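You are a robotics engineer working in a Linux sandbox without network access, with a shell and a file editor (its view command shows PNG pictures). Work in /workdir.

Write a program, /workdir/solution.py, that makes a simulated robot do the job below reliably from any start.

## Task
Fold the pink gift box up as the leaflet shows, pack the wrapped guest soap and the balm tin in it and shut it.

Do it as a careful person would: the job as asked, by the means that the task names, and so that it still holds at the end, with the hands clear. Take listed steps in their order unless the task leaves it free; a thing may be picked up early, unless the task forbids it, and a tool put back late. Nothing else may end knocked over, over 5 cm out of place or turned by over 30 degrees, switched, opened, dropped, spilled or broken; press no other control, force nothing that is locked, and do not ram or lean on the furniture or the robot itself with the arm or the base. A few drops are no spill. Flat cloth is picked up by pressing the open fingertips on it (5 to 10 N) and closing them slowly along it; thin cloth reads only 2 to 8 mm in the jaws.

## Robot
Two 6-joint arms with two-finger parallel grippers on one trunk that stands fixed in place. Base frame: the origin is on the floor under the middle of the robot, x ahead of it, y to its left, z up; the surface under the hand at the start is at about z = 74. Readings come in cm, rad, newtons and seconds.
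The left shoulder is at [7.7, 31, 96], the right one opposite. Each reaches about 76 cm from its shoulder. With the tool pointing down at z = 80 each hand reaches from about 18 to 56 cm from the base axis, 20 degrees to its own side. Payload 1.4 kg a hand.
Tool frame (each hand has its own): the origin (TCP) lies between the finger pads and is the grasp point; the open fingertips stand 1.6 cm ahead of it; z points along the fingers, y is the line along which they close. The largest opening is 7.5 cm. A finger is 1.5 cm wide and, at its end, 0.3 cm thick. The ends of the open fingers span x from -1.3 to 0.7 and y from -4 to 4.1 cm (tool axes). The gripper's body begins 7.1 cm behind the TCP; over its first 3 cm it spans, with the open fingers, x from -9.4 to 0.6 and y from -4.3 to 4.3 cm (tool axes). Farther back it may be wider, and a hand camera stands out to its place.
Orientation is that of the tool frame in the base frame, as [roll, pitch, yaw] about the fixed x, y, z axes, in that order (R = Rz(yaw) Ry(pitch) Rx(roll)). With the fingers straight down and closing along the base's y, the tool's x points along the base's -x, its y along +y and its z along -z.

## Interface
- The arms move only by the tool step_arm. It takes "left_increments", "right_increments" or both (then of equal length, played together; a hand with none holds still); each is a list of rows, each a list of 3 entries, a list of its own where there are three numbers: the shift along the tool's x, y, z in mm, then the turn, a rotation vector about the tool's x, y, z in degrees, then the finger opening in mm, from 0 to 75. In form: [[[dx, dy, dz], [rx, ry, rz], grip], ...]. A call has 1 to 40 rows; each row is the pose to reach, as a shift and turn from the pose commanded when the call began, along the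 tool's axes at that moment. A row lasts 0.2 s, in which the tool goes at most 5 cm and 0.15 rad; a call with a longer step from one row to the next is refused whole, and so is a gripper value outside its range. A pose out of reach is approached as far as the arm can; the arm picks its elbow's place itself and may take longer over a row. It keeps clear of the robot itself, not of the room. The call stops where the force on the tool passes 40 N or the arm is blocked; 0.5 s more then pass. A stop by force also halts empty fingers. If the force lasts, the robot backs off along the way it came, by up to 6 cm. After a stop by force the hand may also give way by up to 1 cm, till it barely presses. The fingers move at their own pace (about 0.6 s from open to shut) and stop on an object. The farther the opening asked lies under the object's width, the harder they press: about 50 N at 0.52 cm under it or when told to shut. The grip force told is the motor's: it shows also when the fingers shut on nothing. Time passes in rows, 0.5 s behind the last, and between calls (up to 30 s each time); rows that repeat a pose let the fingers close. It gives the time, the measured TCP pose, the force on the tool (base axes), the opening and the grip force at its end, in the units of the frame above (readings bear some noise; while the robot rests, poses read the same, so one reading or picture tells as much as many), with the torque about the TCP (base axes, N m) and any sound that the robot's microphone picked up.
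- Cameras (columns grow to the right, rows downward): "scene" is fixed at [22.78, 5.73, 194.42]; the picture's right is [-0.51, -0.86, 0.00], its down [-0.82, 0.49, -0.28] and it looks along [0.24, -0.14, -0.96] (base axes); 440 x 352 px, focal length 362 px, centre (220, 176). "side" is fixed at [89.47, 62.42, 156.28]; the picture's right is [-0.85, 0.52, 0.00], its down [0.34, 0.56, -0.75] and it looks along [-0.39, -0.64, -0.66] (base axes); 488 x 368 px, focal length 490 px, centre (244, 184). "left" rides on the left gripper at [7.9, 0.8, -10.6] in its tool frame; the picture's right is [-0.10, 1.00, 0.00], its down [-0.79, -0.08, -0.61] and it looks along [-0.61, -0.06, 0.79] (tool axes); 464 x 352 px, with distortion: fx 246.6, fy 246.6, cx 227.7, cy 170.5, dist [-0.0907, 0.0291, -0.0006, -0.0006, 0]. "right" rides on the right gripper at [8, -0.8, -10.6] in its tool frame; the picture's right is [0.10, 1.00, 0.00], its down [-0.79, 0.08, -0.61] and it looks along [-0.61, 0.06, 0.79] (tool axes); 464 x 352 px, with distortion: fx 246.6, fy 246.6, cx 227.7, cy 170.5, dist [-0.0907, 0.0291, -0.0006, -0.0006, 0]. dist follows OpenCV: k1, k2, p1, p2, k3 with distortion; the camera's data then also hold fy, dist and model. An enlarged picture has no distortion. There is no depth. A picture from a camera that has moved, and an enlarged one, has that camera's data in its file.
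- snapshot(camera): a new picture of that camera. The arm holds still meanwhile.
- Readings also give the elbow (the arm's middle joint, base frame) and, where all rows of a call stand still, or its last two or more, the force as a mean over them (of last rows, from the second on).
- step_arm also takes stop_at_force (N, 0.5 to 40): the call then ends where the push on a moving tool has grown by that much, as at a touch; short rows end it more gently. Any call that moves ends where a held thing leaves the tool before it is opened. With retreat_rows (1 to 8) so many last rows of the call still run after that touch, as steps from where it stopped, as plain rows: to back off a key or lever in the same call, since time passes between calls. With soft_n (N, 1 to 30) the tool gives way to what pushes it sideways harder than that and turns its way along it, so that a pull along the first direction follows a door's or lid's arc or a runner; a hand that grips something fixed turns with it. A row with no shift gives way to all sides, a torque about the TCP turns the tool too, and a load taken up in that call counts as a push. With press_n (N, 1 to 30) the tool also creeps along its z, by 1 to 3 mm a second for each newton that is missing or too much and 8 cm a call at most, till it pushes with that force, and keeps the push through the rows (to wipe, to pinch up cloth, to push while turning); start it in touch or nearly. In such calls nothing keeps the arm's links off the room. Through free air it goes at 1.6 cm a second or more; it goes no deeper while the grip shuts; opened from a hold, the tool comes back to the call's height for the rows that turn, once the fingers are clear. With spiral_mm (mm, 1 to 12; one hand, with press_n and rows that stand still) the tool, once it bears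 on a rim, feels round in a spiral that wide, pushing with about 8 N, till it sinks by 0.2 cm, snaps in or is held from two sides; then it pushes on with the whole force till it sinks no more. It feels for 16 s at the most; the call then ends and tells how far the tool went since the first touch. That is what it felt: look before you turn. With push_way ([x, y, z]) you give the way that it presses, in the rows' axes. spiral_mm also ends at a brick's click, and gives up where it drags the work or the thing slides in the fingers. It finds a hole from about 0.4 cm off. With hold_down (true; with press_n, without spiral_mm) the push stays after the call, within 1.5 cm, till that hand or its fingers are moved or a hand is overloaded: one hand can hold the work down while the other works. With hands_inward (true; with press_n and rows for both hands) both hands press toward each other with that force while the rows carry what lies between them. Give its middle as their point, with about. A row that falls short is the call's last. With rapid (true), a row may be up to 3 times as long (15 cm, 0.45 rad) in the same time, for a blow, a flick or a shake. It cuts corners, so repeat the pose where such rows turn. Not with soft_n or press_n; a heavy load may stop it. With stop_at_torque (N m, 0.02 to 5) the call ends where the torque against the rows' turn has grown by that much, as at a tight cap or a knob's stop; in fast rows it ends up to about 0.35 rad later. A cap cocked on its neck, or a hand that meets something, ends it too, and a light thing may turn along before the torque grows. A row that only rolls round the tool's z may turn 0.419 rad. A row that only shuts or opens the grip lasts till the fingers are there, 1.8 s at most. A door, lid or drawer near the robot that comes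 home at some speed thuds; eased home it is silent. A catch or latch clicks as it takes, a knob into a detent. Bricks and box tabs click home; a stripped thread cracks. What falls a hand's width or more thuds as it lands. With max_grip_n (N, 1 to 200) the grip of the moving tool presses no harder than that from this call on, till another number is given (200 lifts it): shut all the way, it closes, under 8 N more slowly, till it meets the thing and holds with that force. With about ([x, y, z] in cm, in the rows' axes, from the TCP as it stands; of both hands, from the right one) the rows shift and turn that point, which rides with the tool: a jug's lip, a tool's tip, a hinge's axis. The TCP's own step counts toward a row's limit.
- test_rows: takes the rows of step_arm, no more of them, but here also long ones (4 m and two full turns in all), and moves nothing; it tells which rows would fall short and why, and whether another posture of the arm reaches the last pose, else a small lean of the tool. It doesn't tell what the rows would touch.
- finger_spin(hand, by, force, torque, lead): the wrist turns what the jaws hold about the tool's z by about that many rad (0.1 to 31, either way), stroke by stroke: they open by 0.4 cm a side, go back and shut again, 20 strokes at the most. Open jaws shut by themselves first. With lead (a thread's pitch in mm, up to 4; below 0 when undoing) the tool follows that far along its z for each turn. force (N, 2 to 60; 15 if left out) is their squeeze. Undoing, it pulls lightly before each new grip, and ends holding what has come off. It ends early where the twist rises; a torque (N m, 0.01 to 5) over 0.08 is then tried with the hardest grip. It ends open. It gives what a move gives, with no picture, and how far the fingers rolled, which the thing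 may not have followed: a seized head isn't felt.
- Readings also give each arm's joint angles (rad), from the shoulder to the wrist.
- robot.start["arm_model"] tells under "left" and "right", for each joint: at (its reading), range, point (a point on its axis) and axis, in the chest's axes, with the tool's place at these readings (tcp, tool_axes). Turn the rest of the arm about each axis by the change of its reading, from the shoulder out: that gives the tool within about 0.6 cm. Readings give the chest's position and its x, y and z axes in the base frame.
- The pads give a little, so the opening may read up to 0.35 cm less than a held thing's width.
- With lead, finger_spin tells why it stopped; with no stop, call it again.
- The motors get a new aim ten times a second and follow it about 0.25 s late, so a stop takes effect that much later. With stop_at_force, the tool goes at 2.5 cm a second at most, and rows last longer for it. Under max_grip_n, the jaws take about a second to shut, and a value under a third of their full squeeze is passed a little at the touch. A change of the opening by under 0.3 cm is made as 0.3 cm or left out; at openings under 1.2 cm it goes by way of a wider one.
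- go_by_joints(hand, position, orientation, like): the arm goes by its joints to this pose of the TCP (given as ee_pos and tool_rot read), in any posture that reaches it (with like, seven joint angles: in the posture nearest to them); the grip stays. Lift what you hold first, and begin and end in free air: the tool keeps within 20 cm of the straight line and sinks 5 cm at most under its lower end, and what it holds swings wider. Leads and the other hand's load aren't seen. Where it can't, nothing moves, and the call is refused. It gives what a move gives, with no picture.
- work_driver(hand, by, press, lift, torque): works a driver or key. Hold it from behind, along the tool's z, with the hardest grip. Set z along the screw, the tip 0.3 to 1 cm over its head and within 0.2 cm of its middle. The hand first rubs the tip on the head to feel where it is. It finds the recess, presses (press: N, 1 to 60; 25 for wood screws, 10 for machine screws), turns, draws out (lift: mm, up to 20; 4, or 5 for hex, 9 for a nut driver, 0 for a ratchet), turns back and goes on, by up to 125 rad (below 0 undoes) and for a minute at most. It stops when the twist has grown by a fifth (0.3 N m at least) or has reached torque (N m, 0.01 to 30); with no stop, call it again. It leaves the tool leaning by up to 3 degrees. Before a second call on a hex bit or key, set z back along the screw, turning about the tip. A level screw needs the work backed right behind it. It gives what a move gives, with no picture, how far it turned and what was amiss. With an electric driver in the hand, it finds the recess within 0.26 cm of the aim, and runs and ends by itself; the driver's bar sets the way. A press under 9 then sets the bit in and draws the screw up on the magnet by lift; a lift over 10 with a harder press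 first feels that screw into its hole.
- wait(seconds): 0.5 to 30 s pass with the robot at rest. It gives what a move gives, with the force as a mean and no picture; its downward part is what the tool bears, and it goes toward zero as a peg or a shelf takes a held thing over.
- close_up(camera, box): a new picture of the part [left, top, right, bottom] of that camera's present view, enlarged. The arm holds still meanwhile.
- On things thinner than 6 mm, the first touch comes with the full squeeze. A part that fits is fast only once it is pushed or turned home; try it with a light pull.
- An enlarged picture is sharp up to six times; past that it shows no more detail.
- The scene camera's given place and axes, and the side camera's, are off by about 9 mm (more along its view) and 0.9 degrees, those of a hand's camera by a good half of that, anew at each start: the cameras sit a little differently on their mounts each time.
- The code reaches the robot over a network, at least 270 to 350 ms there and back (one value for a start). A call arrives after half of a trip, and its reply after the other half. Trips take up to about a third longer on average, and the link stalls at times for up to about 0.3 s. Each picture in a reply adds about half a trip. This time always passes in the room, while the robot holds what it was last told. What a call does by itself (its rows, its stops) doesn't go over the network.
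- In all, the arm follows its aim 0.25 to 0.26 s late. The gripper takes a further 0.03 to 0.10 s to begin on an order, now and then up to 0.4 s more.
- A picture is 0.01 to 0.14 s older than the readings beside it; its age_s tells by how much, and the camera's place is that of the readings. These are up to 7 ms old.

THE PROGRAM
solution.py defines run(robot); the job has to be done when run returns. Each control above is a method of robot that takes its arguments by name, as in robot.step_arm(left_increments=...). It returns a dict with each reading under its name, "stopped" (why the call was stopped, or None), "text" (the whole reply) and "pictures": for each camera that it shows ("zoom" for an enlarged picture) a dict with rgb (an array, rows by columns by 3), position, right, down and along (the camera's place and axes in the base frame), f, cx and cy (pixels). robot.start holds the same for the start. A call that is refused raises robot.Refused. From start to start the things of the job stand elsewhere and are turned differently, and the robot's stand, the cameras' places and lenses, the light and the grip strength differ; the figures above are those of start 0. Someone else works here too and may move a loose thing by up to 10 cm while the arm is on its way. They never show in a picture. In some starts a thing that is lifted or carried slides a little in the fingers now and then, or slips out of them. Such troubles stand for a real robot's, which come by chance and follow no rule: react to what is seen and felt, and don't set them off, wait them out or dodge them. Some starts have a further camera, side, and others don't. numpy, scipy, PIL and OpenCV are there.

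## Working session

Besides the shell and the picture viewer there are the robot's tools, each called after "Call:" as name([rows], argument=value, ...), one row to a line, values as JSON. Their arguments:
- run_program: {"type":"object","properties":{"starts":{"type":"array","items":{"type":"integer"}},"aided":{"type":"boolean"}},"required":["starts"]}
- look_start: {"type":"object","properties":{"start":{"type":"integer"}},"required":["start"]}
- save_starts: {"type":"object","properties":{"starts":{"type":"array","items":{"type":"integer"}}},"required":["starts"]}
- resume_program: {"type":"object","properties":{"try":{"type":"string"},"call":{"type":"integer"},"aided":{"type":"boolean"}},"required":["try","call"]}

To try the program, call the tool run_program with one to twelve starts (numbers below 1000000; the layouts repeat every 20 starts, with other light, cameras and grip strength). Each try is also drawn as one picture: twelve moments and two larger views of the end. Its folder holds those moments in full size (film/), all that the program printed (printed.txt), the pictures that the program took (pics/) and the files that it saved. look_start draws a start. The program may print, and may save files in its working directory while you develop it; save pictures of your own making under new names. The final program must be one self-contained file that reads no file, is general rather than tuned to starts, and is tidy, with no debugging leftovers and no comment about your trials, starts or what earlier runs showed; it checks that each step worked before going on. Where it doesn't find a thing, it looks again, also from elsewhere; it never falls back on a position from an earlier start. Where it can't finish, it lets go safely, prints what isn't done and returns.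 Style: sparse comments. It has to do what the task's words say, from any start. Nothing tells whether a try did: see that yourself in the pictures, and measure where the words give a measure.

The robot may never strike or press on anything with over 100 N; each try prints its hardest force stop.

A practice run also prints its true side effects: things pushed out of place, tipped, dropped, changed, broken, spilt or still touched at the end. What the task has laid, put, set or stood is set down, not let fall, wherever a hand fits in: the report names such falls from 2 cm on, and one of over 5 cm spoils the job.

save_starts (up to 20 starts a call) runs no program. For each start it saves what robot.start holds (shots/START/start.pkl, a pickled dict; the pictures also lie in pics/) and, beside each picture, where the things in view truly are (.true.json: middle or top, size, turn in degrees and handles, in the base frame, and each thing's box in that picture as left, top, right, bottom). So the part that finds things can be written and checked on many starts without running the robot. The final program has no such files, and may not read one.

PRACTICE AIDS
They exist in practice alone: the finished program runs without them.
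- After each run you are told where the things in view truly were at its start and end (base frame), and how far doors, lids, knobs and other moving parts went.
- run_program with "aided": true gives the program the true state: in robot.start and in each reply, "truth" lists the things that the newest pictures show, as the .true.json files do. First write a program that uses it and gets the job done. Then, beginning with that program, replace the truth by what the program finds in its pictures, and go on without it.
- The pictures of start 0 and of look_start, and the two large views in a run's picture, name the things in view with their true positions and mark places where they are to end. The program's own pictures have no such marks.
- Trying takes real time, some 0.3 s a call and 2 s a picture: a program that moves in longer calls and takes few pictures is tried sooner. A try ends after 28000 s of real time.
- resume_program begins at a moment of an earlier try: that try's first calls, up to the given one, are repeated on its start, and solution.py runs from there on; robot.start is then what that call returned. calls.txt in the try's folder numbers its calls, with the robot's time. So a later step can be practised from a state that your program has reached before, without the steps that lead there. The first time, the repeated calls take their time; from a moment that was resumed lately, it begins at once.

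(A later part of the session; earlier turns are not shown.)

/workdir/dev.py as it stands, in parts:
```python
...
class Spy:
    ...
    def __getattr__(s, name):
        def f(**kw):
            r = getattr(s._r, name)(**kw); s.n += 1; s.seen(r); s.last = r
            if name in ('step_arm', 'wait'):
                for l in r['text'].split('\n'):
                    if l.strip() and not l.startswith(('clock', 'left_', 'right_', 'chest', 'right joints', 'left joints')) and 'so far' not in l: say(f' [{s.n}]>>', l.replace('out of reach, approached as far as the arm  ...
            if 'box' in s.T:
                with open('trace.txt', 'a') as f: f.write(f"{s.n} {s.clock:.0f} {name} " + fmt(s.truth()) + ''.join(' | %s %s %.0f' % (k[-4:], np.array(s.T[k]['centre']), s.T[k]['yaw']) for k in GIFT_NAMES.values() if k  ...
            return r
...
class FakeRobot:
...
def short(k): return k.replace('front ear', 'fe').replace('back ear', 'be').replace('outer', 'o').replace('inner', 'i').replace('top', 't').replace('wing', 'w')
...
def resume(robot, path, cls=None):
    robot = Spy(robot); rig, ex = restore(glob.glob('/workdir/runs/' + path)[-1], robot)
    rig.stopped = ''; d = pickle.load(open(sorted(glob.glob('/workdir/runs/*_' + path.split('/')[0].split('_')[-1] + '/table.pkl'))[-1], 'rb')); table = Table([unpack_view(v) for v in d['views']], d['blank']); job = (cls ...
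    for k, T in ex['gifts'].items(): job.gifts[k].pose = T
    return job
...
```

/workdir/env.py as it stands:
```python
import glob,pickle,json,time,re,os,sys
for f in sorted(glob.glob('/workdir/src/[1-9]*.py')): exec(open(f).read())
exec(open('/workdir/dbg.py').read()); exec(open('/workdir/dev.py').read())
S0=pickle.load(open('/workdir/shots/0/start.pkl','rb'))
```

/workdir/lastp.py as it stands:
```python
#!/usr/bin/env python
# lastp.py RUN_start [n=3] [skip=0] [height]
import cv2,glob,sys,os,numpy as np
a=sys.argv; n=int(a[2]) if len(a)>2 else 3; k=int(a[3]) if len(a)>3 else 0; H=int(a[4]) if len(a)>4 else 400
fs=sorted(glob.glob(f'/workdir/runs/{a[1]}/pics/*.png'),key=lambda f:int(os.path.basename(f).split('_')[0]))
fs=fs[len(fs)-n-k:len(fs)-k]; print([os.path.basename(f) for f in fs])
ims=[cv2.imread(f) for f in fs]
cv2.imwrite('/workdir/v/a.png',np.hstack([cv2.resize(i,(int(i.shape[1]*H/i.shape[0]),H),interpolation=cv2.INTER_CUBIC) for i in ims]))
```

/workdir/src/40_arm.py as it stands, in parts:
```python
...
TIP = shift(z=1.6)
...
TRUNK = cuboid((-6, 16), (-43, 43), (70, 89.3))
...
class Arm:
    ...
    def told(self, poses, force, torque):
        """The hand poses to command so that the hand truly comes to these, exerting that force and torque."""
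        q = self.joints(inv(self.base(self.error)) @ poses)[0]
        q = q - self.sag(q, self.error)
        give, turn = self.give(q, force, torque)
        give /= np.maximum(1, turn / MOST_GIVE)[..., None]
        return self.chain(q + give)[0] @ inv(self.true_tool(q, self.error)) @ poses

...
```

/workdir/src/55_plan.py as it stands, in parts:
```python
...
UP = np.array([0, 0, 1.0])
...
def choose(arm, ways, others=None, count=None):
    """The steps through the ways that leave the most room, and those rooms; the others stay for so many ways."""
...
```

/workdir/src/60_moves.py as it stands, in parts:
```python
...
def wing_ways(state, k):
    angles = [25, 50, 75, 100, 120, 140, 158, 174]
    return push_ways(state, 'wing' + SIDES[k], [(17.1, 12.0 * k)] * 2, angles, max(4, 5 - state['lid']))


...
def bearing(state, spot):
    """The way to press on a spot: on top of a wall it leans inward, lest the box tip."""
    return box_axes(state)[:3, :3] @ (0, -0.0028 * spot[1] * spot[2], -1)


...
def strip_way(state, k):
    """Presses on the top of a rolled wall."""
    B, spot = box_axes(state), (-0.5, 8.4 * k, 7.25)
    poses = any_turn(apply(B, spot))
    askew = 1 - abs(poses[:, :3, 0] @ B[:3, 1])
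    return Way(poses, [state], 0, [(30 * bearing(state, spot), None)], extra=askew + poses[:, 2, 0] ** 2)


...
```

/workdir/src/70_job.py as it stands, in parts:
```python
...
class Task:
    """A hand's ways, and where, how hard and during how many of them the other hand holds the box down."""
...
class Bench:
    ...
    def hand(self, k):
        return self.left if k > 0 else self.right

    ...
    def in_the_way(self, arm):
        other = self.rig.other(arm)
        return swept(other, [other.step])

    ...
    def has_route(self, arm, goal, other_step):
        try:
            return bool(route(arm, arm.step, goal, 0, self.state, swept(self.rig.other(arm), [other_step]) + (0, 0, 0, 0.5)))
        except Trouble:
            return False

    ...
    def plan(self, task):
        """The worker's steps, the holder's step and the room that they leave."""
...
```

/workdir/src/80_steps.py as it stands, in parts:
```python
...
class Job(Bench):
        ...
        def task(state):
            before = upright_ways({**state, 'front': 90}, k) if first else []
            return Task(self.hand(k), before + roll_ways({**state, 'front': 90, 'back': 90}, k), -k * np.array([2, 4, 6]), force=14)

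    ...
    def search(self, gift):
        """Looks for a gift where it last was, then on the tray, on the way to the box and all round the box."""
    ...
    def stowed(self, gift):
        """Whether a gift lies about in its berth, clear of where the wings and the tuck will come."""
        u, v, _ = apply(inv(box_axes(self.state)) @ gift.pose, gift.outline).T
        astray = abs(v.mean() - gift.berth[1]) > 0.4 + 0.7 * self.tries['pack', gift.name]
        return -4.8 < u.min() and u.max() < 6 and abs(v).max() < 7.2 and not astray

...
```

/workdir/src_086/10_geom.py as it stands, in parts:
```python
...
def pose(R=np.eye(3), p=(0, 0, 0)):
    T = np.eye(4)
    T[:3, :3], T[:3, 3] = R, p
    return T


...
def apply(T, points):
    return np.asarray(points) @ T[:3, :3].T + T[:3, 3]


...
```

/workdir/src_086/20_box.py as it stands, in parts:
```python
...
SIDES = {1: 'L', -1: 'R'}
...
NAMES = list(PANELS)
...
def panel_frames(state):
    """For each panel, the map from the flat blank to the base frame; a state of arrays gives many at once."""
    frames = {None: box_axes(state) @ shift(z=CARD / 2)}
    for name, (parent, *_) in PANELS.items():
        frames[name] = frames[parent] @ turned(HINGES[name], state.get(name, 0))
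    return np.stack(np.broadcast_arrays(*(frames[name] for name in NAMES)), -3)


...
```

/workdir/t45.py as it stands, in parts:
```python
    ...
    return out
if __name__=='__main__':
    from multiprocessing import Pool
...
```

```bash
cd /workdir
./lg.py '087:2' 'raise_wall|lock|wing|cal' 300; ./lg.py '087:9' 'raise_wall|lock|wing|roll' 300
```

```text
== 087_start2
cal x=26.7 y=-5.2 yaw=-2.6 gauge [-0.81 -0.59 0 0 0 0.03] n 45 raise_wall back drag [37 -12 -100]  => x=33.7 y=-18.0 yaw=-44.7 [n61]
drag [37 -12 -100]  => x=34.9 y=-18.6 yaw=-71.0 [n73]
drag [37 -12 -100]  => x=35.3 y=-12.6 yaw=-98.6 [n87]
r0.6/0.9 ~0>0 lag1.4  => [n128]
raise_wall back r0.6/0.9 ~2>0 lag1.5  => [n168]
raise_wall back r0.6/0.9 ~100>44 lag1.2  => back=44 [n209]
raise_wall front r0.1/-0.0 ~6>6 [282]>> stopped in row 2 (right hand): the force on the tool passed its limit at 40 N (the readings are from after the 3 lag0.6 !! back off  => back=77 beL=-25 beR=-25 y=-11.7 yaw=-100.3 [n297]
raise_wall front r0.1/-0.0 ~96>47 lag0.7  => front=47 [n338]
lock_side topL  => [n640]
lock_side topR  => tR=91 iR=88 [n733]
fold_wing wingL r1.5/1.1 ~106>56 lag1.7  => lid=-20 wL=56 x=37.3 [n842]
fold_wing wingL r1.1/1.5 ~166>94 lag0.8  => wL=86 [n869]
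fold_wing wingR r1.1/0.4 ~40>5 lag1.2  => wR=5 [n896]
fold_wing wingR r1.1/0.5 ~14>10 lag1.3  => wR=10 [n924]
fold_wing wingR r1.1/0.8 ~37>11 lag1.5  => [n954]
fold_wing wingR r1.1/0.7 ~37>6 lag1.6  => wR=6 [n983]
fold_wing wingR r1.1/0.6 ~16>4 lag1.5  => wR=4 x=38.7 [n1010]
fold_wing wingR => 
== 087_start9
cal x=28.1 y=-15.0 gauge [-0.79 -0.15 0 0 0 0.02] n 49 raise_wall back drag [39 -12 -100]  => x=33.6 y=-20.1 yaw=-50.1 [n62]
drag [39 -12 -100]  => x=36.6 y=-12.1 yaw=-90.1 [n75]
r1.3/0.5 ~99>44 lag0.5  => back=44 lid=3 [n116]
raise_wall front r0.1/-0.0 MOVED [-0.1 -0.7 1.7] err [-0.1 -0.8 1.6] !! back off  => back=83 [n176]
raise_wall front r0.1/-0.0 ~95>47 lag1.2  => front=47 back=80 [n216]
roll_side innerL carry [36 -15 0]  => x=36.3 y=-15.4 [n508]
r0.7/0.3 ~44/4/1>44/4/1 lag0.6 ~90/86/79>90/86/79 lag1.5 [547]>> heard: click, click  => front=89 back=88 feL=90 oL=90 tL=81 iL=98 [n557]
lock_side topL  => [n574]
roll_side innerR r0.8/0.8 ~90/85/81>90/85/81 lag1.0 [638]>> stopped in row 2 (left hand): the force on the tool passed its limit at 40 N (the readings are from after the [643]>> heard: click, click  => feR=90 oR=90 tR=81 iR=98 x=37.1 y=-16.4 [n655]
lock_side topR  => tR=90 iR=90 [n673]
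fold_wing wingL r1.0/0.8 ~12>8 lag2.0  => wL=8 [n782]
fold_wing wingL r1.2/1.1 ~94>48 lag1.8  => lid=-25 wL=48 yaw=-5.4 [n811]
fold_wing wingL r1.9/1.5 ~77>36 lag0.9  => wL=37 [n839]
fold_wing wingL r1.5/1.1 ~54>35 lag1.2  => wL=35 [n866]
fold_wing wingL r1.5/1.0 ~56>34 lag1.2  => [n893]
fold_wing wingL => 
```

```bash
cd /workdir && ./lg.py '087:13' - 260 | sed -n 1,70p;  ./lg.py '087:12' 'ear|lock|lid|tuck|wing' 260; ./lg.py '087:[67]' 'lock|lid |tuck |wing' 200
```

```text
== 087_start13
cal x=32.5 y=-29.1 yaw=25.6 gauge [-0.54 0.41 0 0 0 -0.02] n 47 raise_wall back drag [35 -24 -100]  => x=37.5 y=-27.3 yaw=-12.8 [n64]
drag [35 -24 -100]  => x=38.0 y=-25.4 yaw=-52.9 [n80]
drag [35 -24 -100]  => x=36.9 yaw=-83.4 [n95]
drag [35 -24 -100]  => x=36.3 y=-24.7 yaw=-95.2 [n111]
drag [35 -24 -100]  => x=35.7 y=-24.3 yaw=-98.9 [n126]
r0.4/0.5 ~100>44 lag0.5  => back=44 lid=3 [n167]
crease_wall back r0.3/0.0 ~137>137 lag0.5 142 lag0.5 ~145/3>145/-7 lag0.9 ~151>88 lag0.7  => back=88 lid=-6 tuck=-1 beL=-18 beR=-18 x=36.2 y=-22.3 [n216]
raise_wall front drag [37 -19 -74]  => back=80 x=37.8 y=-20.2 yaw=-71.3 [n232]
drag [37 -19 -74]  => x=37.4 y=-19.4 yaw=-74.4 [n248]
r0.3/-0.0 ~94>46 lag1.6  => front=46 y=-19.8 yaw=-76.4 [n290]
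crease_wall front r0.8/0.9 ~136>136 lag0.9 141 lag0.9 ~144>84 lag1.0  => front=84 feL=-2 feR=-2 x=38.2 y=-22.5 yaw=-82.9 [n323]
fold_ear front earL carry [38 -27 0] err341 front-8  => x=38.6 y=-26.8 yaw=-0.7 [n341]
r1.1/0.9 ~28>16 lag2.5  => feL=12 x=40.2 y=-28.2 yaw=-13.4 [n367]
fold_ear front earL r1.3/0.7 ~172>90 lag1.0  => front=73 feL=90 [n396]
fold_ear back earL carry [38 -27 0]  => front=85 x=39.0 y=-27.1 yaw=-0.1 [n414]
r0.7/0.3 ~172>90 lag1.5  => back=73 beL=90 [n444]
fold_ear front earR carry [34 -24 12]  => x=35.0 y=-24.3 yaw=12.8 [n460]
r0.8/1.0 ~168>88 lag0.7  => front=72 feR=88 [n488]
fold_ear back earR carry [32 -24 0]  => front=85 x=33.0 y=-23.9 yaw=-0.4 [n505]
r0.7/0.3 ~172>94 lag0.7  => back=64 beR=90 [n537]
raise_side outerL carry [34 -30 0]  => x=34.5 y=-29.6 [n554]
r0.7/0.6 ~91>45 lag0.8  => oL=45 tL=3 [n595]
roll_side innerL carry [42 -18 12]  => back=71 x=41.9 y=-18.2 yaw=11.7 [n610]
r0.7/0.3 ~44/3/1>44/3/1 lag0.8 ~90/80/88>90/80/88 lag1.7  => back=88 lid=-5 oL=51 tL=54 iL=62 [n656]
roll_side innerL r0.7/0.8 ~51/54/62>51/54/62 lag0.9 ~89/74/98>89/74/98 lag1.4  => front=89 oL=90 tL=70 iL=109 [n698]
lock_side topL  => front=85 [n716]
pinch_side innerL  => [n738]
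lock_side topL  => [n757]
pinch_side innerL  => tL=75 iL=104 [n778]
lock_side topL [784]>> heard: click, click  => front=88 back=88 tL=81 iL=98 [n797]
raise_side outerR carry [38 -21 0]  => x=39.1 y=-20.8 yaw=0.6 [n814]
r0.6/0.5 ~90>45 lag0.8  => oR=44 tR=5 [n856]
roll_side innerR r1.0/0.8 ~89/80/90>89/80/90 lag1.0 [877]>> heard: click, click  => feR=90 oR=90 tR=81 iR=98 [n887]
lock_side topR  => tR=90 iR=90 [n905]
pack tin spot [0 -0.1] carry [36 -12 0]  => x=36.1 y=-12.5 [n924]
spot [-0.2 0.1] !! back off  => wL=-1 x=35.1 y=-14.3 [n945]
pack tin spot [-0.1 -0.2] spot [-0.1 -0.2]  => [n974]
spot [-0.1 -0]  => [n985]
pack soap spot [0 -0.3] spot [0 -0.1]  => [n1015]
spot [-0.3 -0.2] spot [-0.1 -0.2]  => [n1027]
fold_wing wingL r1.2/1.1 ~168>93 lag1.3  => wL=87 [n1055]
fold_wing wingR r0.7/0.6 ~172>96 lag0.7  => lid=-5 wR=91 [n1084]
lower_lid lid r1.0/0.7 ~-1/31>-2/23 lag2.0  => lid=-2 tuck=23 [n1109]
lower_lid lid r0.8/0.9 ~-3/64>-4/31 lag1.4  => tuck=31 y=-14.8 yaw=-2.4 [n1134]
lower_lid lid carry [40 -14 0]  => x=39.4 y=-14.0 yaw=-0.1 [n1151]
r0.6/0.4 ~-9/41>-8/30 lag1.3  => lid=-5 tL=86 iL=94 y=-13.6 yaw=-7.9 [n1176]
lower_lid lid carry [40 -14 0]  => x=39.9 y=-14.0 yaw=-0.1 [n1193]
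r0.4/0.4 ~4/140>-1/56 lag2.7  => lid=-1 tuck=56 [n1220]
lower_lid lid carry [42 -20 0] MOVED [1.6 0 -0.1] err [1.5 -0.2 -0] !! back off  => [n1237]
lower_lid lid => 
== 087_start12
crease_wall back r1.2/0.8 ~136>136 lag0.5 142 lag0.5 ~147/0>147/-9 lag0.5 ~154>90 lag1.0  => back=90 lid=-8 tuck=-1 beL=-26 beR=-26 y=-7.0 [n158]
fold_ear front earL carry [38 -21 0]  => back=80 x=38.4 y=-20.8 yaw=-0.5 [n263]
r1.3/1.2 ~165>86 lag0.9  => front=74 feL=86 [n290]
fold_ear back earL carry [36 -21 0]  => front=86 x=37.0 [n308]
r0.8/0.4 ~102>52 lag1.7  => front=73 back=69 feL=67 beL=52 beR=-14 x=37.8 y=-22.9 yaw=-8.5 [n339]
fold_ear front earL r1.6/1.5 ~169>92 lag0.9  => back=71 feL=92 beL=51 [n364]
fold_ear back earL r1.4/0.9 ~172>96 lag0.7  => back=72 beL=93 beR=-18 [n391]
fold_ear front earR r0.6/0.4 ~172>90 lag0.7  => front=70 feR=90 [n418]
fold_ear back earR r0.6/0.1 ~172>97 lag0.6  => back=66 beR=90 [n448]
r0.9/0.2 ~46/1/1>46/1/1 lag0.7 ~90/83/83>90/83/83 lag1.5 [539]>> heard: click, click  => front=88 back=89 feL=90 beL=90 oL=90 tL=81 iL=99 [n549]
lock_side topL  => [n568]
lock_side topR [673]>> heard: click, click  => back=89 tR=90 iR=89 [n686]
fold_wing wingL r1.4/0.7 ~169>95 lag0.9  => lid=-10 wL=88 [n810]
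fold_wing wingR r1.0/0.6 ~172>96 lag0.9  => wR=90 [n838]
lower_lid lid r1.0/1.0 ~86/4>48/2 lag0.6  => back=91 lid=47 tuck=2 [n864]
crease_tuck tuck r1.2/1.2 ~68/88>49/52 lag0.8 err897 wR+15  => back=89 lid=49 tuck=52 tL=92 iL=88 [n897]
tuck_in tuck r0.7/1.9 ~64/117>92/88 lag2.1 err926 wL+16 wR+16 err933 wL+16  => back=91 lid=90 tuck=90 tL=79 iL=100 x=36.1 y=-0.3 yaw=36.2 [n933]
 => 
== 087_start6
lock_side topL  => tL=92 iL=87 [n522]
lock_side topR  => tR=90 iR=89 [n612]
fold_wing wingL r1.1/1.1 ~172>97 lag1.2  => wL=90 [n719]
fold_wing wingR r0.8/0.6 ~172>98 lag0.5  => wR=90 [n747]
lower_lid lid r1.1/0.8 ~84/4>46/2 lag0.5 err777 wR+15  => back=91 lid=46 [n777]
crease_tuck tuck r0.5/1.1 ~68/87>47/52 lag0.6  => lid=47 tuck=52 [n807]
tuck_in tuck r0.9/1.9 ~64/119>92/88 lag2.2  => front=89 lid=92 tuck=88 [n837]
 => 
== 087_start7
lock_side topL  => [n514]
lock_side topR  => tR=90 iR=89 [n606]
fold_wing wingL r1.3/0.9 ~171>96 lag0.9  => wL=89 [n715]
fold_wing wingR r0.8/0.6 ~172>97 lag0.6  => lid=-6 wR=92 [n744]
lower_lid lid r1.1/0.7 ~84/4>46/2 lag0.4  => back=91 lid=46 tuck=2 [n770]
crease_tuck tuck r1.2/1.2 ~77/83>49/53 lag0.9  => back=89 lid=49 tuck=53 tL=85 iL=94 [n800]
tuck_in tuck r1.0/1.9 ~63/118>92/88 lag2.2 err829 wL+18  => lid=92 tuck=88 [n829]
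 => 
```

```bash
cd /workdir && export OMP_NUM_THREADS=1 OPENBLAS_NUM_THREADS=1 && cat > t55.py <<'EOF'
# t55.py RUN/ck first last panel : tip in the true panel frame, from trace (orientation from plan)
from env import *
def trace(run):
    out={}
    for l in open(f'/workdir/runs/{run}/trace.txt'):
        if 'step_arm' not in l: continue
        p=l.split('|'); st={**dict.fromkeys(NAMES[1:],0.),'yaw':0.}
        for k,v in re.findall(r'([a-z]+(?: ear)?[LR]?)=(-?[\d.]+)',p[0]): st[k]=float(v)
        out[int(l.split()[0])]=st,{q.split()[0]:np.array(re.search(r'\[(.*)\]',q).group(1).split(),float) for q in p[-2:]}
    return out
def show(ck,task_of,name,a,b,keys):
    job=resume(FakeRobot(S0),ck); task=task_of(job); steps=job.plan(task)[0] if not isinstance(task,tuple) else task[1]; w=task.worker if not isinstance(task,tuple) else task[0]
    G=job.rig.robot.T['gauge']['T']; tr=trace(ck.split('/')[0]); last=None
    for n in range(a,b+1):
        if n not in tr: continue
        st,pos=tr[n]; p=pos[w.name]
        s=min(steps,key=lambda s:norm((w.told(s.pose,0*UP,0*UP)@inv(TIP))[:3,3]-p)); tip=p+s.pose[:3,3]-(w.told(s.pose,0*UP,0*UP)@inv(TIP))[:3,3]
        F=inv(G@panel_frames(st)[NAMES.index(name)]); loc=apply(F,tip)
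        if abs(loc[2])<(9 if name=='floor' else 3): print(n,' '.join('%s%.0f'%(short(k)[:2],st[k]) for k in keys),'tip',loc.round(1),'z',(F[:3,:3]@s.pose[:3,2]).round(1),'x',(F[:3,:3]@s.pose[:3,0]).round(1))
def wing(k): return lambda j: Task(j.hand(k), wing_ways(j.state,k), k*np.array([-5,-2.5,0]))
def lock(k): return lambda j: (j.hand(k), choose(j.hand(k),[strip_way(j.state,k)],j.in_the_way(j.hand(k)))[0])
if __name__=='__main__':
    cks=lambda r:[int(f[-8:-4]) for f in sorted(glob.glob(f'runs/{r}/ck_*.pkl'))]
    def before(r,n): return r+'/ck_%04d.pkl'%max(c for c in cks(r) if c<n), max(c for c in cks(r) if c<n)
    for r,n,k in (('087_start2',842,1),('087_start9',782,1),('087_start9',811,1),('087_start2',896,-1)):
        ck,a=before(r,n); print(r,n); show(ck,wing(k),'wing'+SIDES[k],a+5,n-6,['lid','wing'+SIDES[k],'back'])
    for r,n,k in (('087_start2',640,1),('087_start9',574,1),('087_start7',514,1),('087_start6',522,1),('087_start9',673,-1)):
        ck,a=before(r,n); print(r,n); show(ck,lock(k),'floor',n-11,n-9,['outer'+SIDES[k],'top'+SIDES[k]])
EOF
python t55.py
```

```text
087_start2 842
819 li-8 wL0 ba90 tip [23.4 19.6 -0.5] z [-0.5 -0.8  0.2] x [0.1 0.1 1. ]
820 li-8 wL0 ba90 tip [17.6 12.  -1.9] z [-0.5 -0.8  0.2] x [0.1 0.1 1. ]
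821 li-8 wL0 ba90 tip [17.4 11.9 -1.8] z [-0.5 -0.8  0.2] x [0.1 0.1 1. ]
822 li-8 wL3 ba90 tip [16.4 11.9 -0.8] z [-0.5 -0.8  0.2] x [0.1 0.2 1. ]
823 li-8 wL14 ba90 tip [15.6 12.3  2.3] z [-0.5 -0.8  0.4] x [0.1 0.4 0.9]
824 li-8 wL27 ba90 tip [15.4 12.7  2.4] z [-0.5 -0.7  0.5] x [0.1 0.6 0.8]
825 li-8 wL49 ba90 tip [15.3 13.4  2.3] z [-0.5 -0.4  0.7] x [0.1 0.8 0.6]
826 li-8 wL66 ba90 tip [15.3 12.6  2.3] z [-0.5 -0.6  0.6] x [-0.1  0.8  0.7]
827 li-15 wL76 ba90 tip [14.8 12.   2.5] z [-0.3 -0.8  0.4] x [-0.3  0.5  0.8]
828 li-22 wL90 ba90 tip [15.2 11.7  2.4] z [-0.2 -0.8  0.6] x [-0.4  0.6  0.6]
829 li-29 wL102 ba84 tip [14.6 12.6  2.4] z [-0.1 -0.6  0.8] x [-0.5  0.7  0.5]
830 li-43 wL106 ba84 tip [14.9 12.5  2.5] z [ 0.1 -0.6  0.8] x [-0.7  0.6  0.5]
831 li-34 wL100 ba84 tip [14.3 12.8  2.4] z [ 0.  -0.7  0.7] x [-0.6  0.6  0.6]
832 li-24 wL82 ba84 tip [14.  12.9  3. ] z [-0.1 -0.9  0.5] x [-0.5  0.5  0.7]
087_start9 782
760 li-10 wL0 ba89 tip [22.8 19.3  0.8] z [-0.3 -0.9  0.1] x [0.1 0.1 1. ]
761 li-10 wL0 ba89 tip [16.9 12.3 -1.7] z [-0.3 -0.9  0.1] x [0.1 0.1 1. ]
762 li-10 wL2 ba90 tip [16.8 12.3 -0.7] z [-0.3 -0.9  0.2] x [0.1 0.2 1. ]
769 li-14 wL5 ba90 tip [18.1  4.4  1.9] z [-0.2 -0.8 -0.5] x [-0.7 -0.3  0.7]
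770 li-18 wL0 ba88 tip [18.   4.2  1. ] z [-0.1 -0.8 -0.6] x [-0.7 -0.3  0.6]
771 li-12 wL6 ba88 tip [17.4  4.7  2.9] z [-0.2 -0.8 -0.5] x [-0.7 -0.3  0.7]
087_start9 811
788 li-10 wL8 ba89 tip [22.2 19.7 -0.5] z [-0.5 -0.8  0.2] x [0.  0.2 1. ]
789 li-10 wL8 ba89 tip [17.2 12.1 -1.6] z [-0.5 -0.8  0.2] x [0.  0.2 1. ]
790 li-10 wL11 ba89 tip [16.6 12.1 -0.6] z [-0.5 -0.8  0.2] x [0.  0.2 1. ]
087_start2 896
876 li-20 wR0 ba89 tip [ 16.8 -12.1  -1.4] z [-0.2  0.9 -0.3] x [0.  0.3 0.9]
877 li-20 wR5 ba89 tip [ 16.6 -12.3  -0.9] z [-0.3  0.8 -0.5] x [-0.2  0.5  0.9]
878 li-20 wR40 ba89 tip [ 15.6 -13.4   0.7] z [-0.4  0.9  0.2] x [-0.3 -0.4  0.9]
884 li-27 wR4 ba90 tip [17.8 -4.3  2. ] z [-0.2  0.8 -0.6] x [-0.6  0.3  0.7]
885 li-30 wR-4 ba89 tip [17.6 -4.   0.7] z [-0.2  0.7 -0.7] x [-0.6  0.4  0.6]
886 li-23 wR1 ba89 tip [17.4 -4.2  2.3] z [-0.3  0.8 -0.6] x [-0.5  0.4  0.8]
087_start2 640
629 oL90 tL81 tip [-0.9  8.1  6.6] z [ 0.1 -0.2 -1. ] x [-0.   1.  -0.2]
630 oL90 tL81 tip [-1.   8.   6.5] z [ 0.1 -0.2 -1. ] x [ 0.   1.  -0.2]
631 oL90 tL81 tip [-1.1  8.   6.3] z [ 0.1 -0.2 -1. ] x [ 0.   1.  -0.2]
087_start9 574
563 oL90 tL81 tip [-0.8  8.3  6.7] z [ 0.1 -0.2 -1. ] x [-0.   1.  -0.2]
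564 oL90 tL81 tip [-0.8  8.3  6.6] z [ 0.1 -0.2 -1. ] x [-0.   1.  -0.2]
565 oL90 tL81 tip [-0.9  8.3  6.5] z [ 0.1 -0.2 -1. ] x [-0.   1.  -0.2]
087_start7 514
503 oL90 tL81 tip [-0.6  8.3  6.8] z [ 0.1 -0.2 -1. ] x [-0.   1.  -0.2]
504 oL90 tL81 tip [-0.7  8.3  6.6] z [ 0.1 -0.2 -1. ] x [-0.   1.  -0.2]
505 oL90 tL81 tip [-0.7  8.3  6.6] z [ 0.1 -0.2 -1. ] x [-0.   1.  -0.2]
087_start6 522
511 oL90 tL91 tip [-0.7  7.9  6.7] z [ 0.2  0.  -1. ] x [-0.  1.  0.]
512 oL90 tL92 tip [-0.7  7.9  6.7] z [ 0.2  0.  -1. ] x [-0.  1.  0.]
513 oL90 tL93 tip [-0.8  7.9  6.6] z [ 0.2  0.  -1. ] x [-0.  1.  0.]
087_start9 673
662 oR90 tR81 tip [-0.8 -8.3  6.8] z [ 0.  0. -1.] x [-0.  1.  0.]
663 oR90 tR89 tip [-0.7 -8.3  6.7] z [ 0.  0. -1.] x [-0.  1.  0.]
664 oR90 tR90 tip [-0.8 -8.3  6.6] z [ 0.  0. -1.] x [-0.  1.  0.]
```

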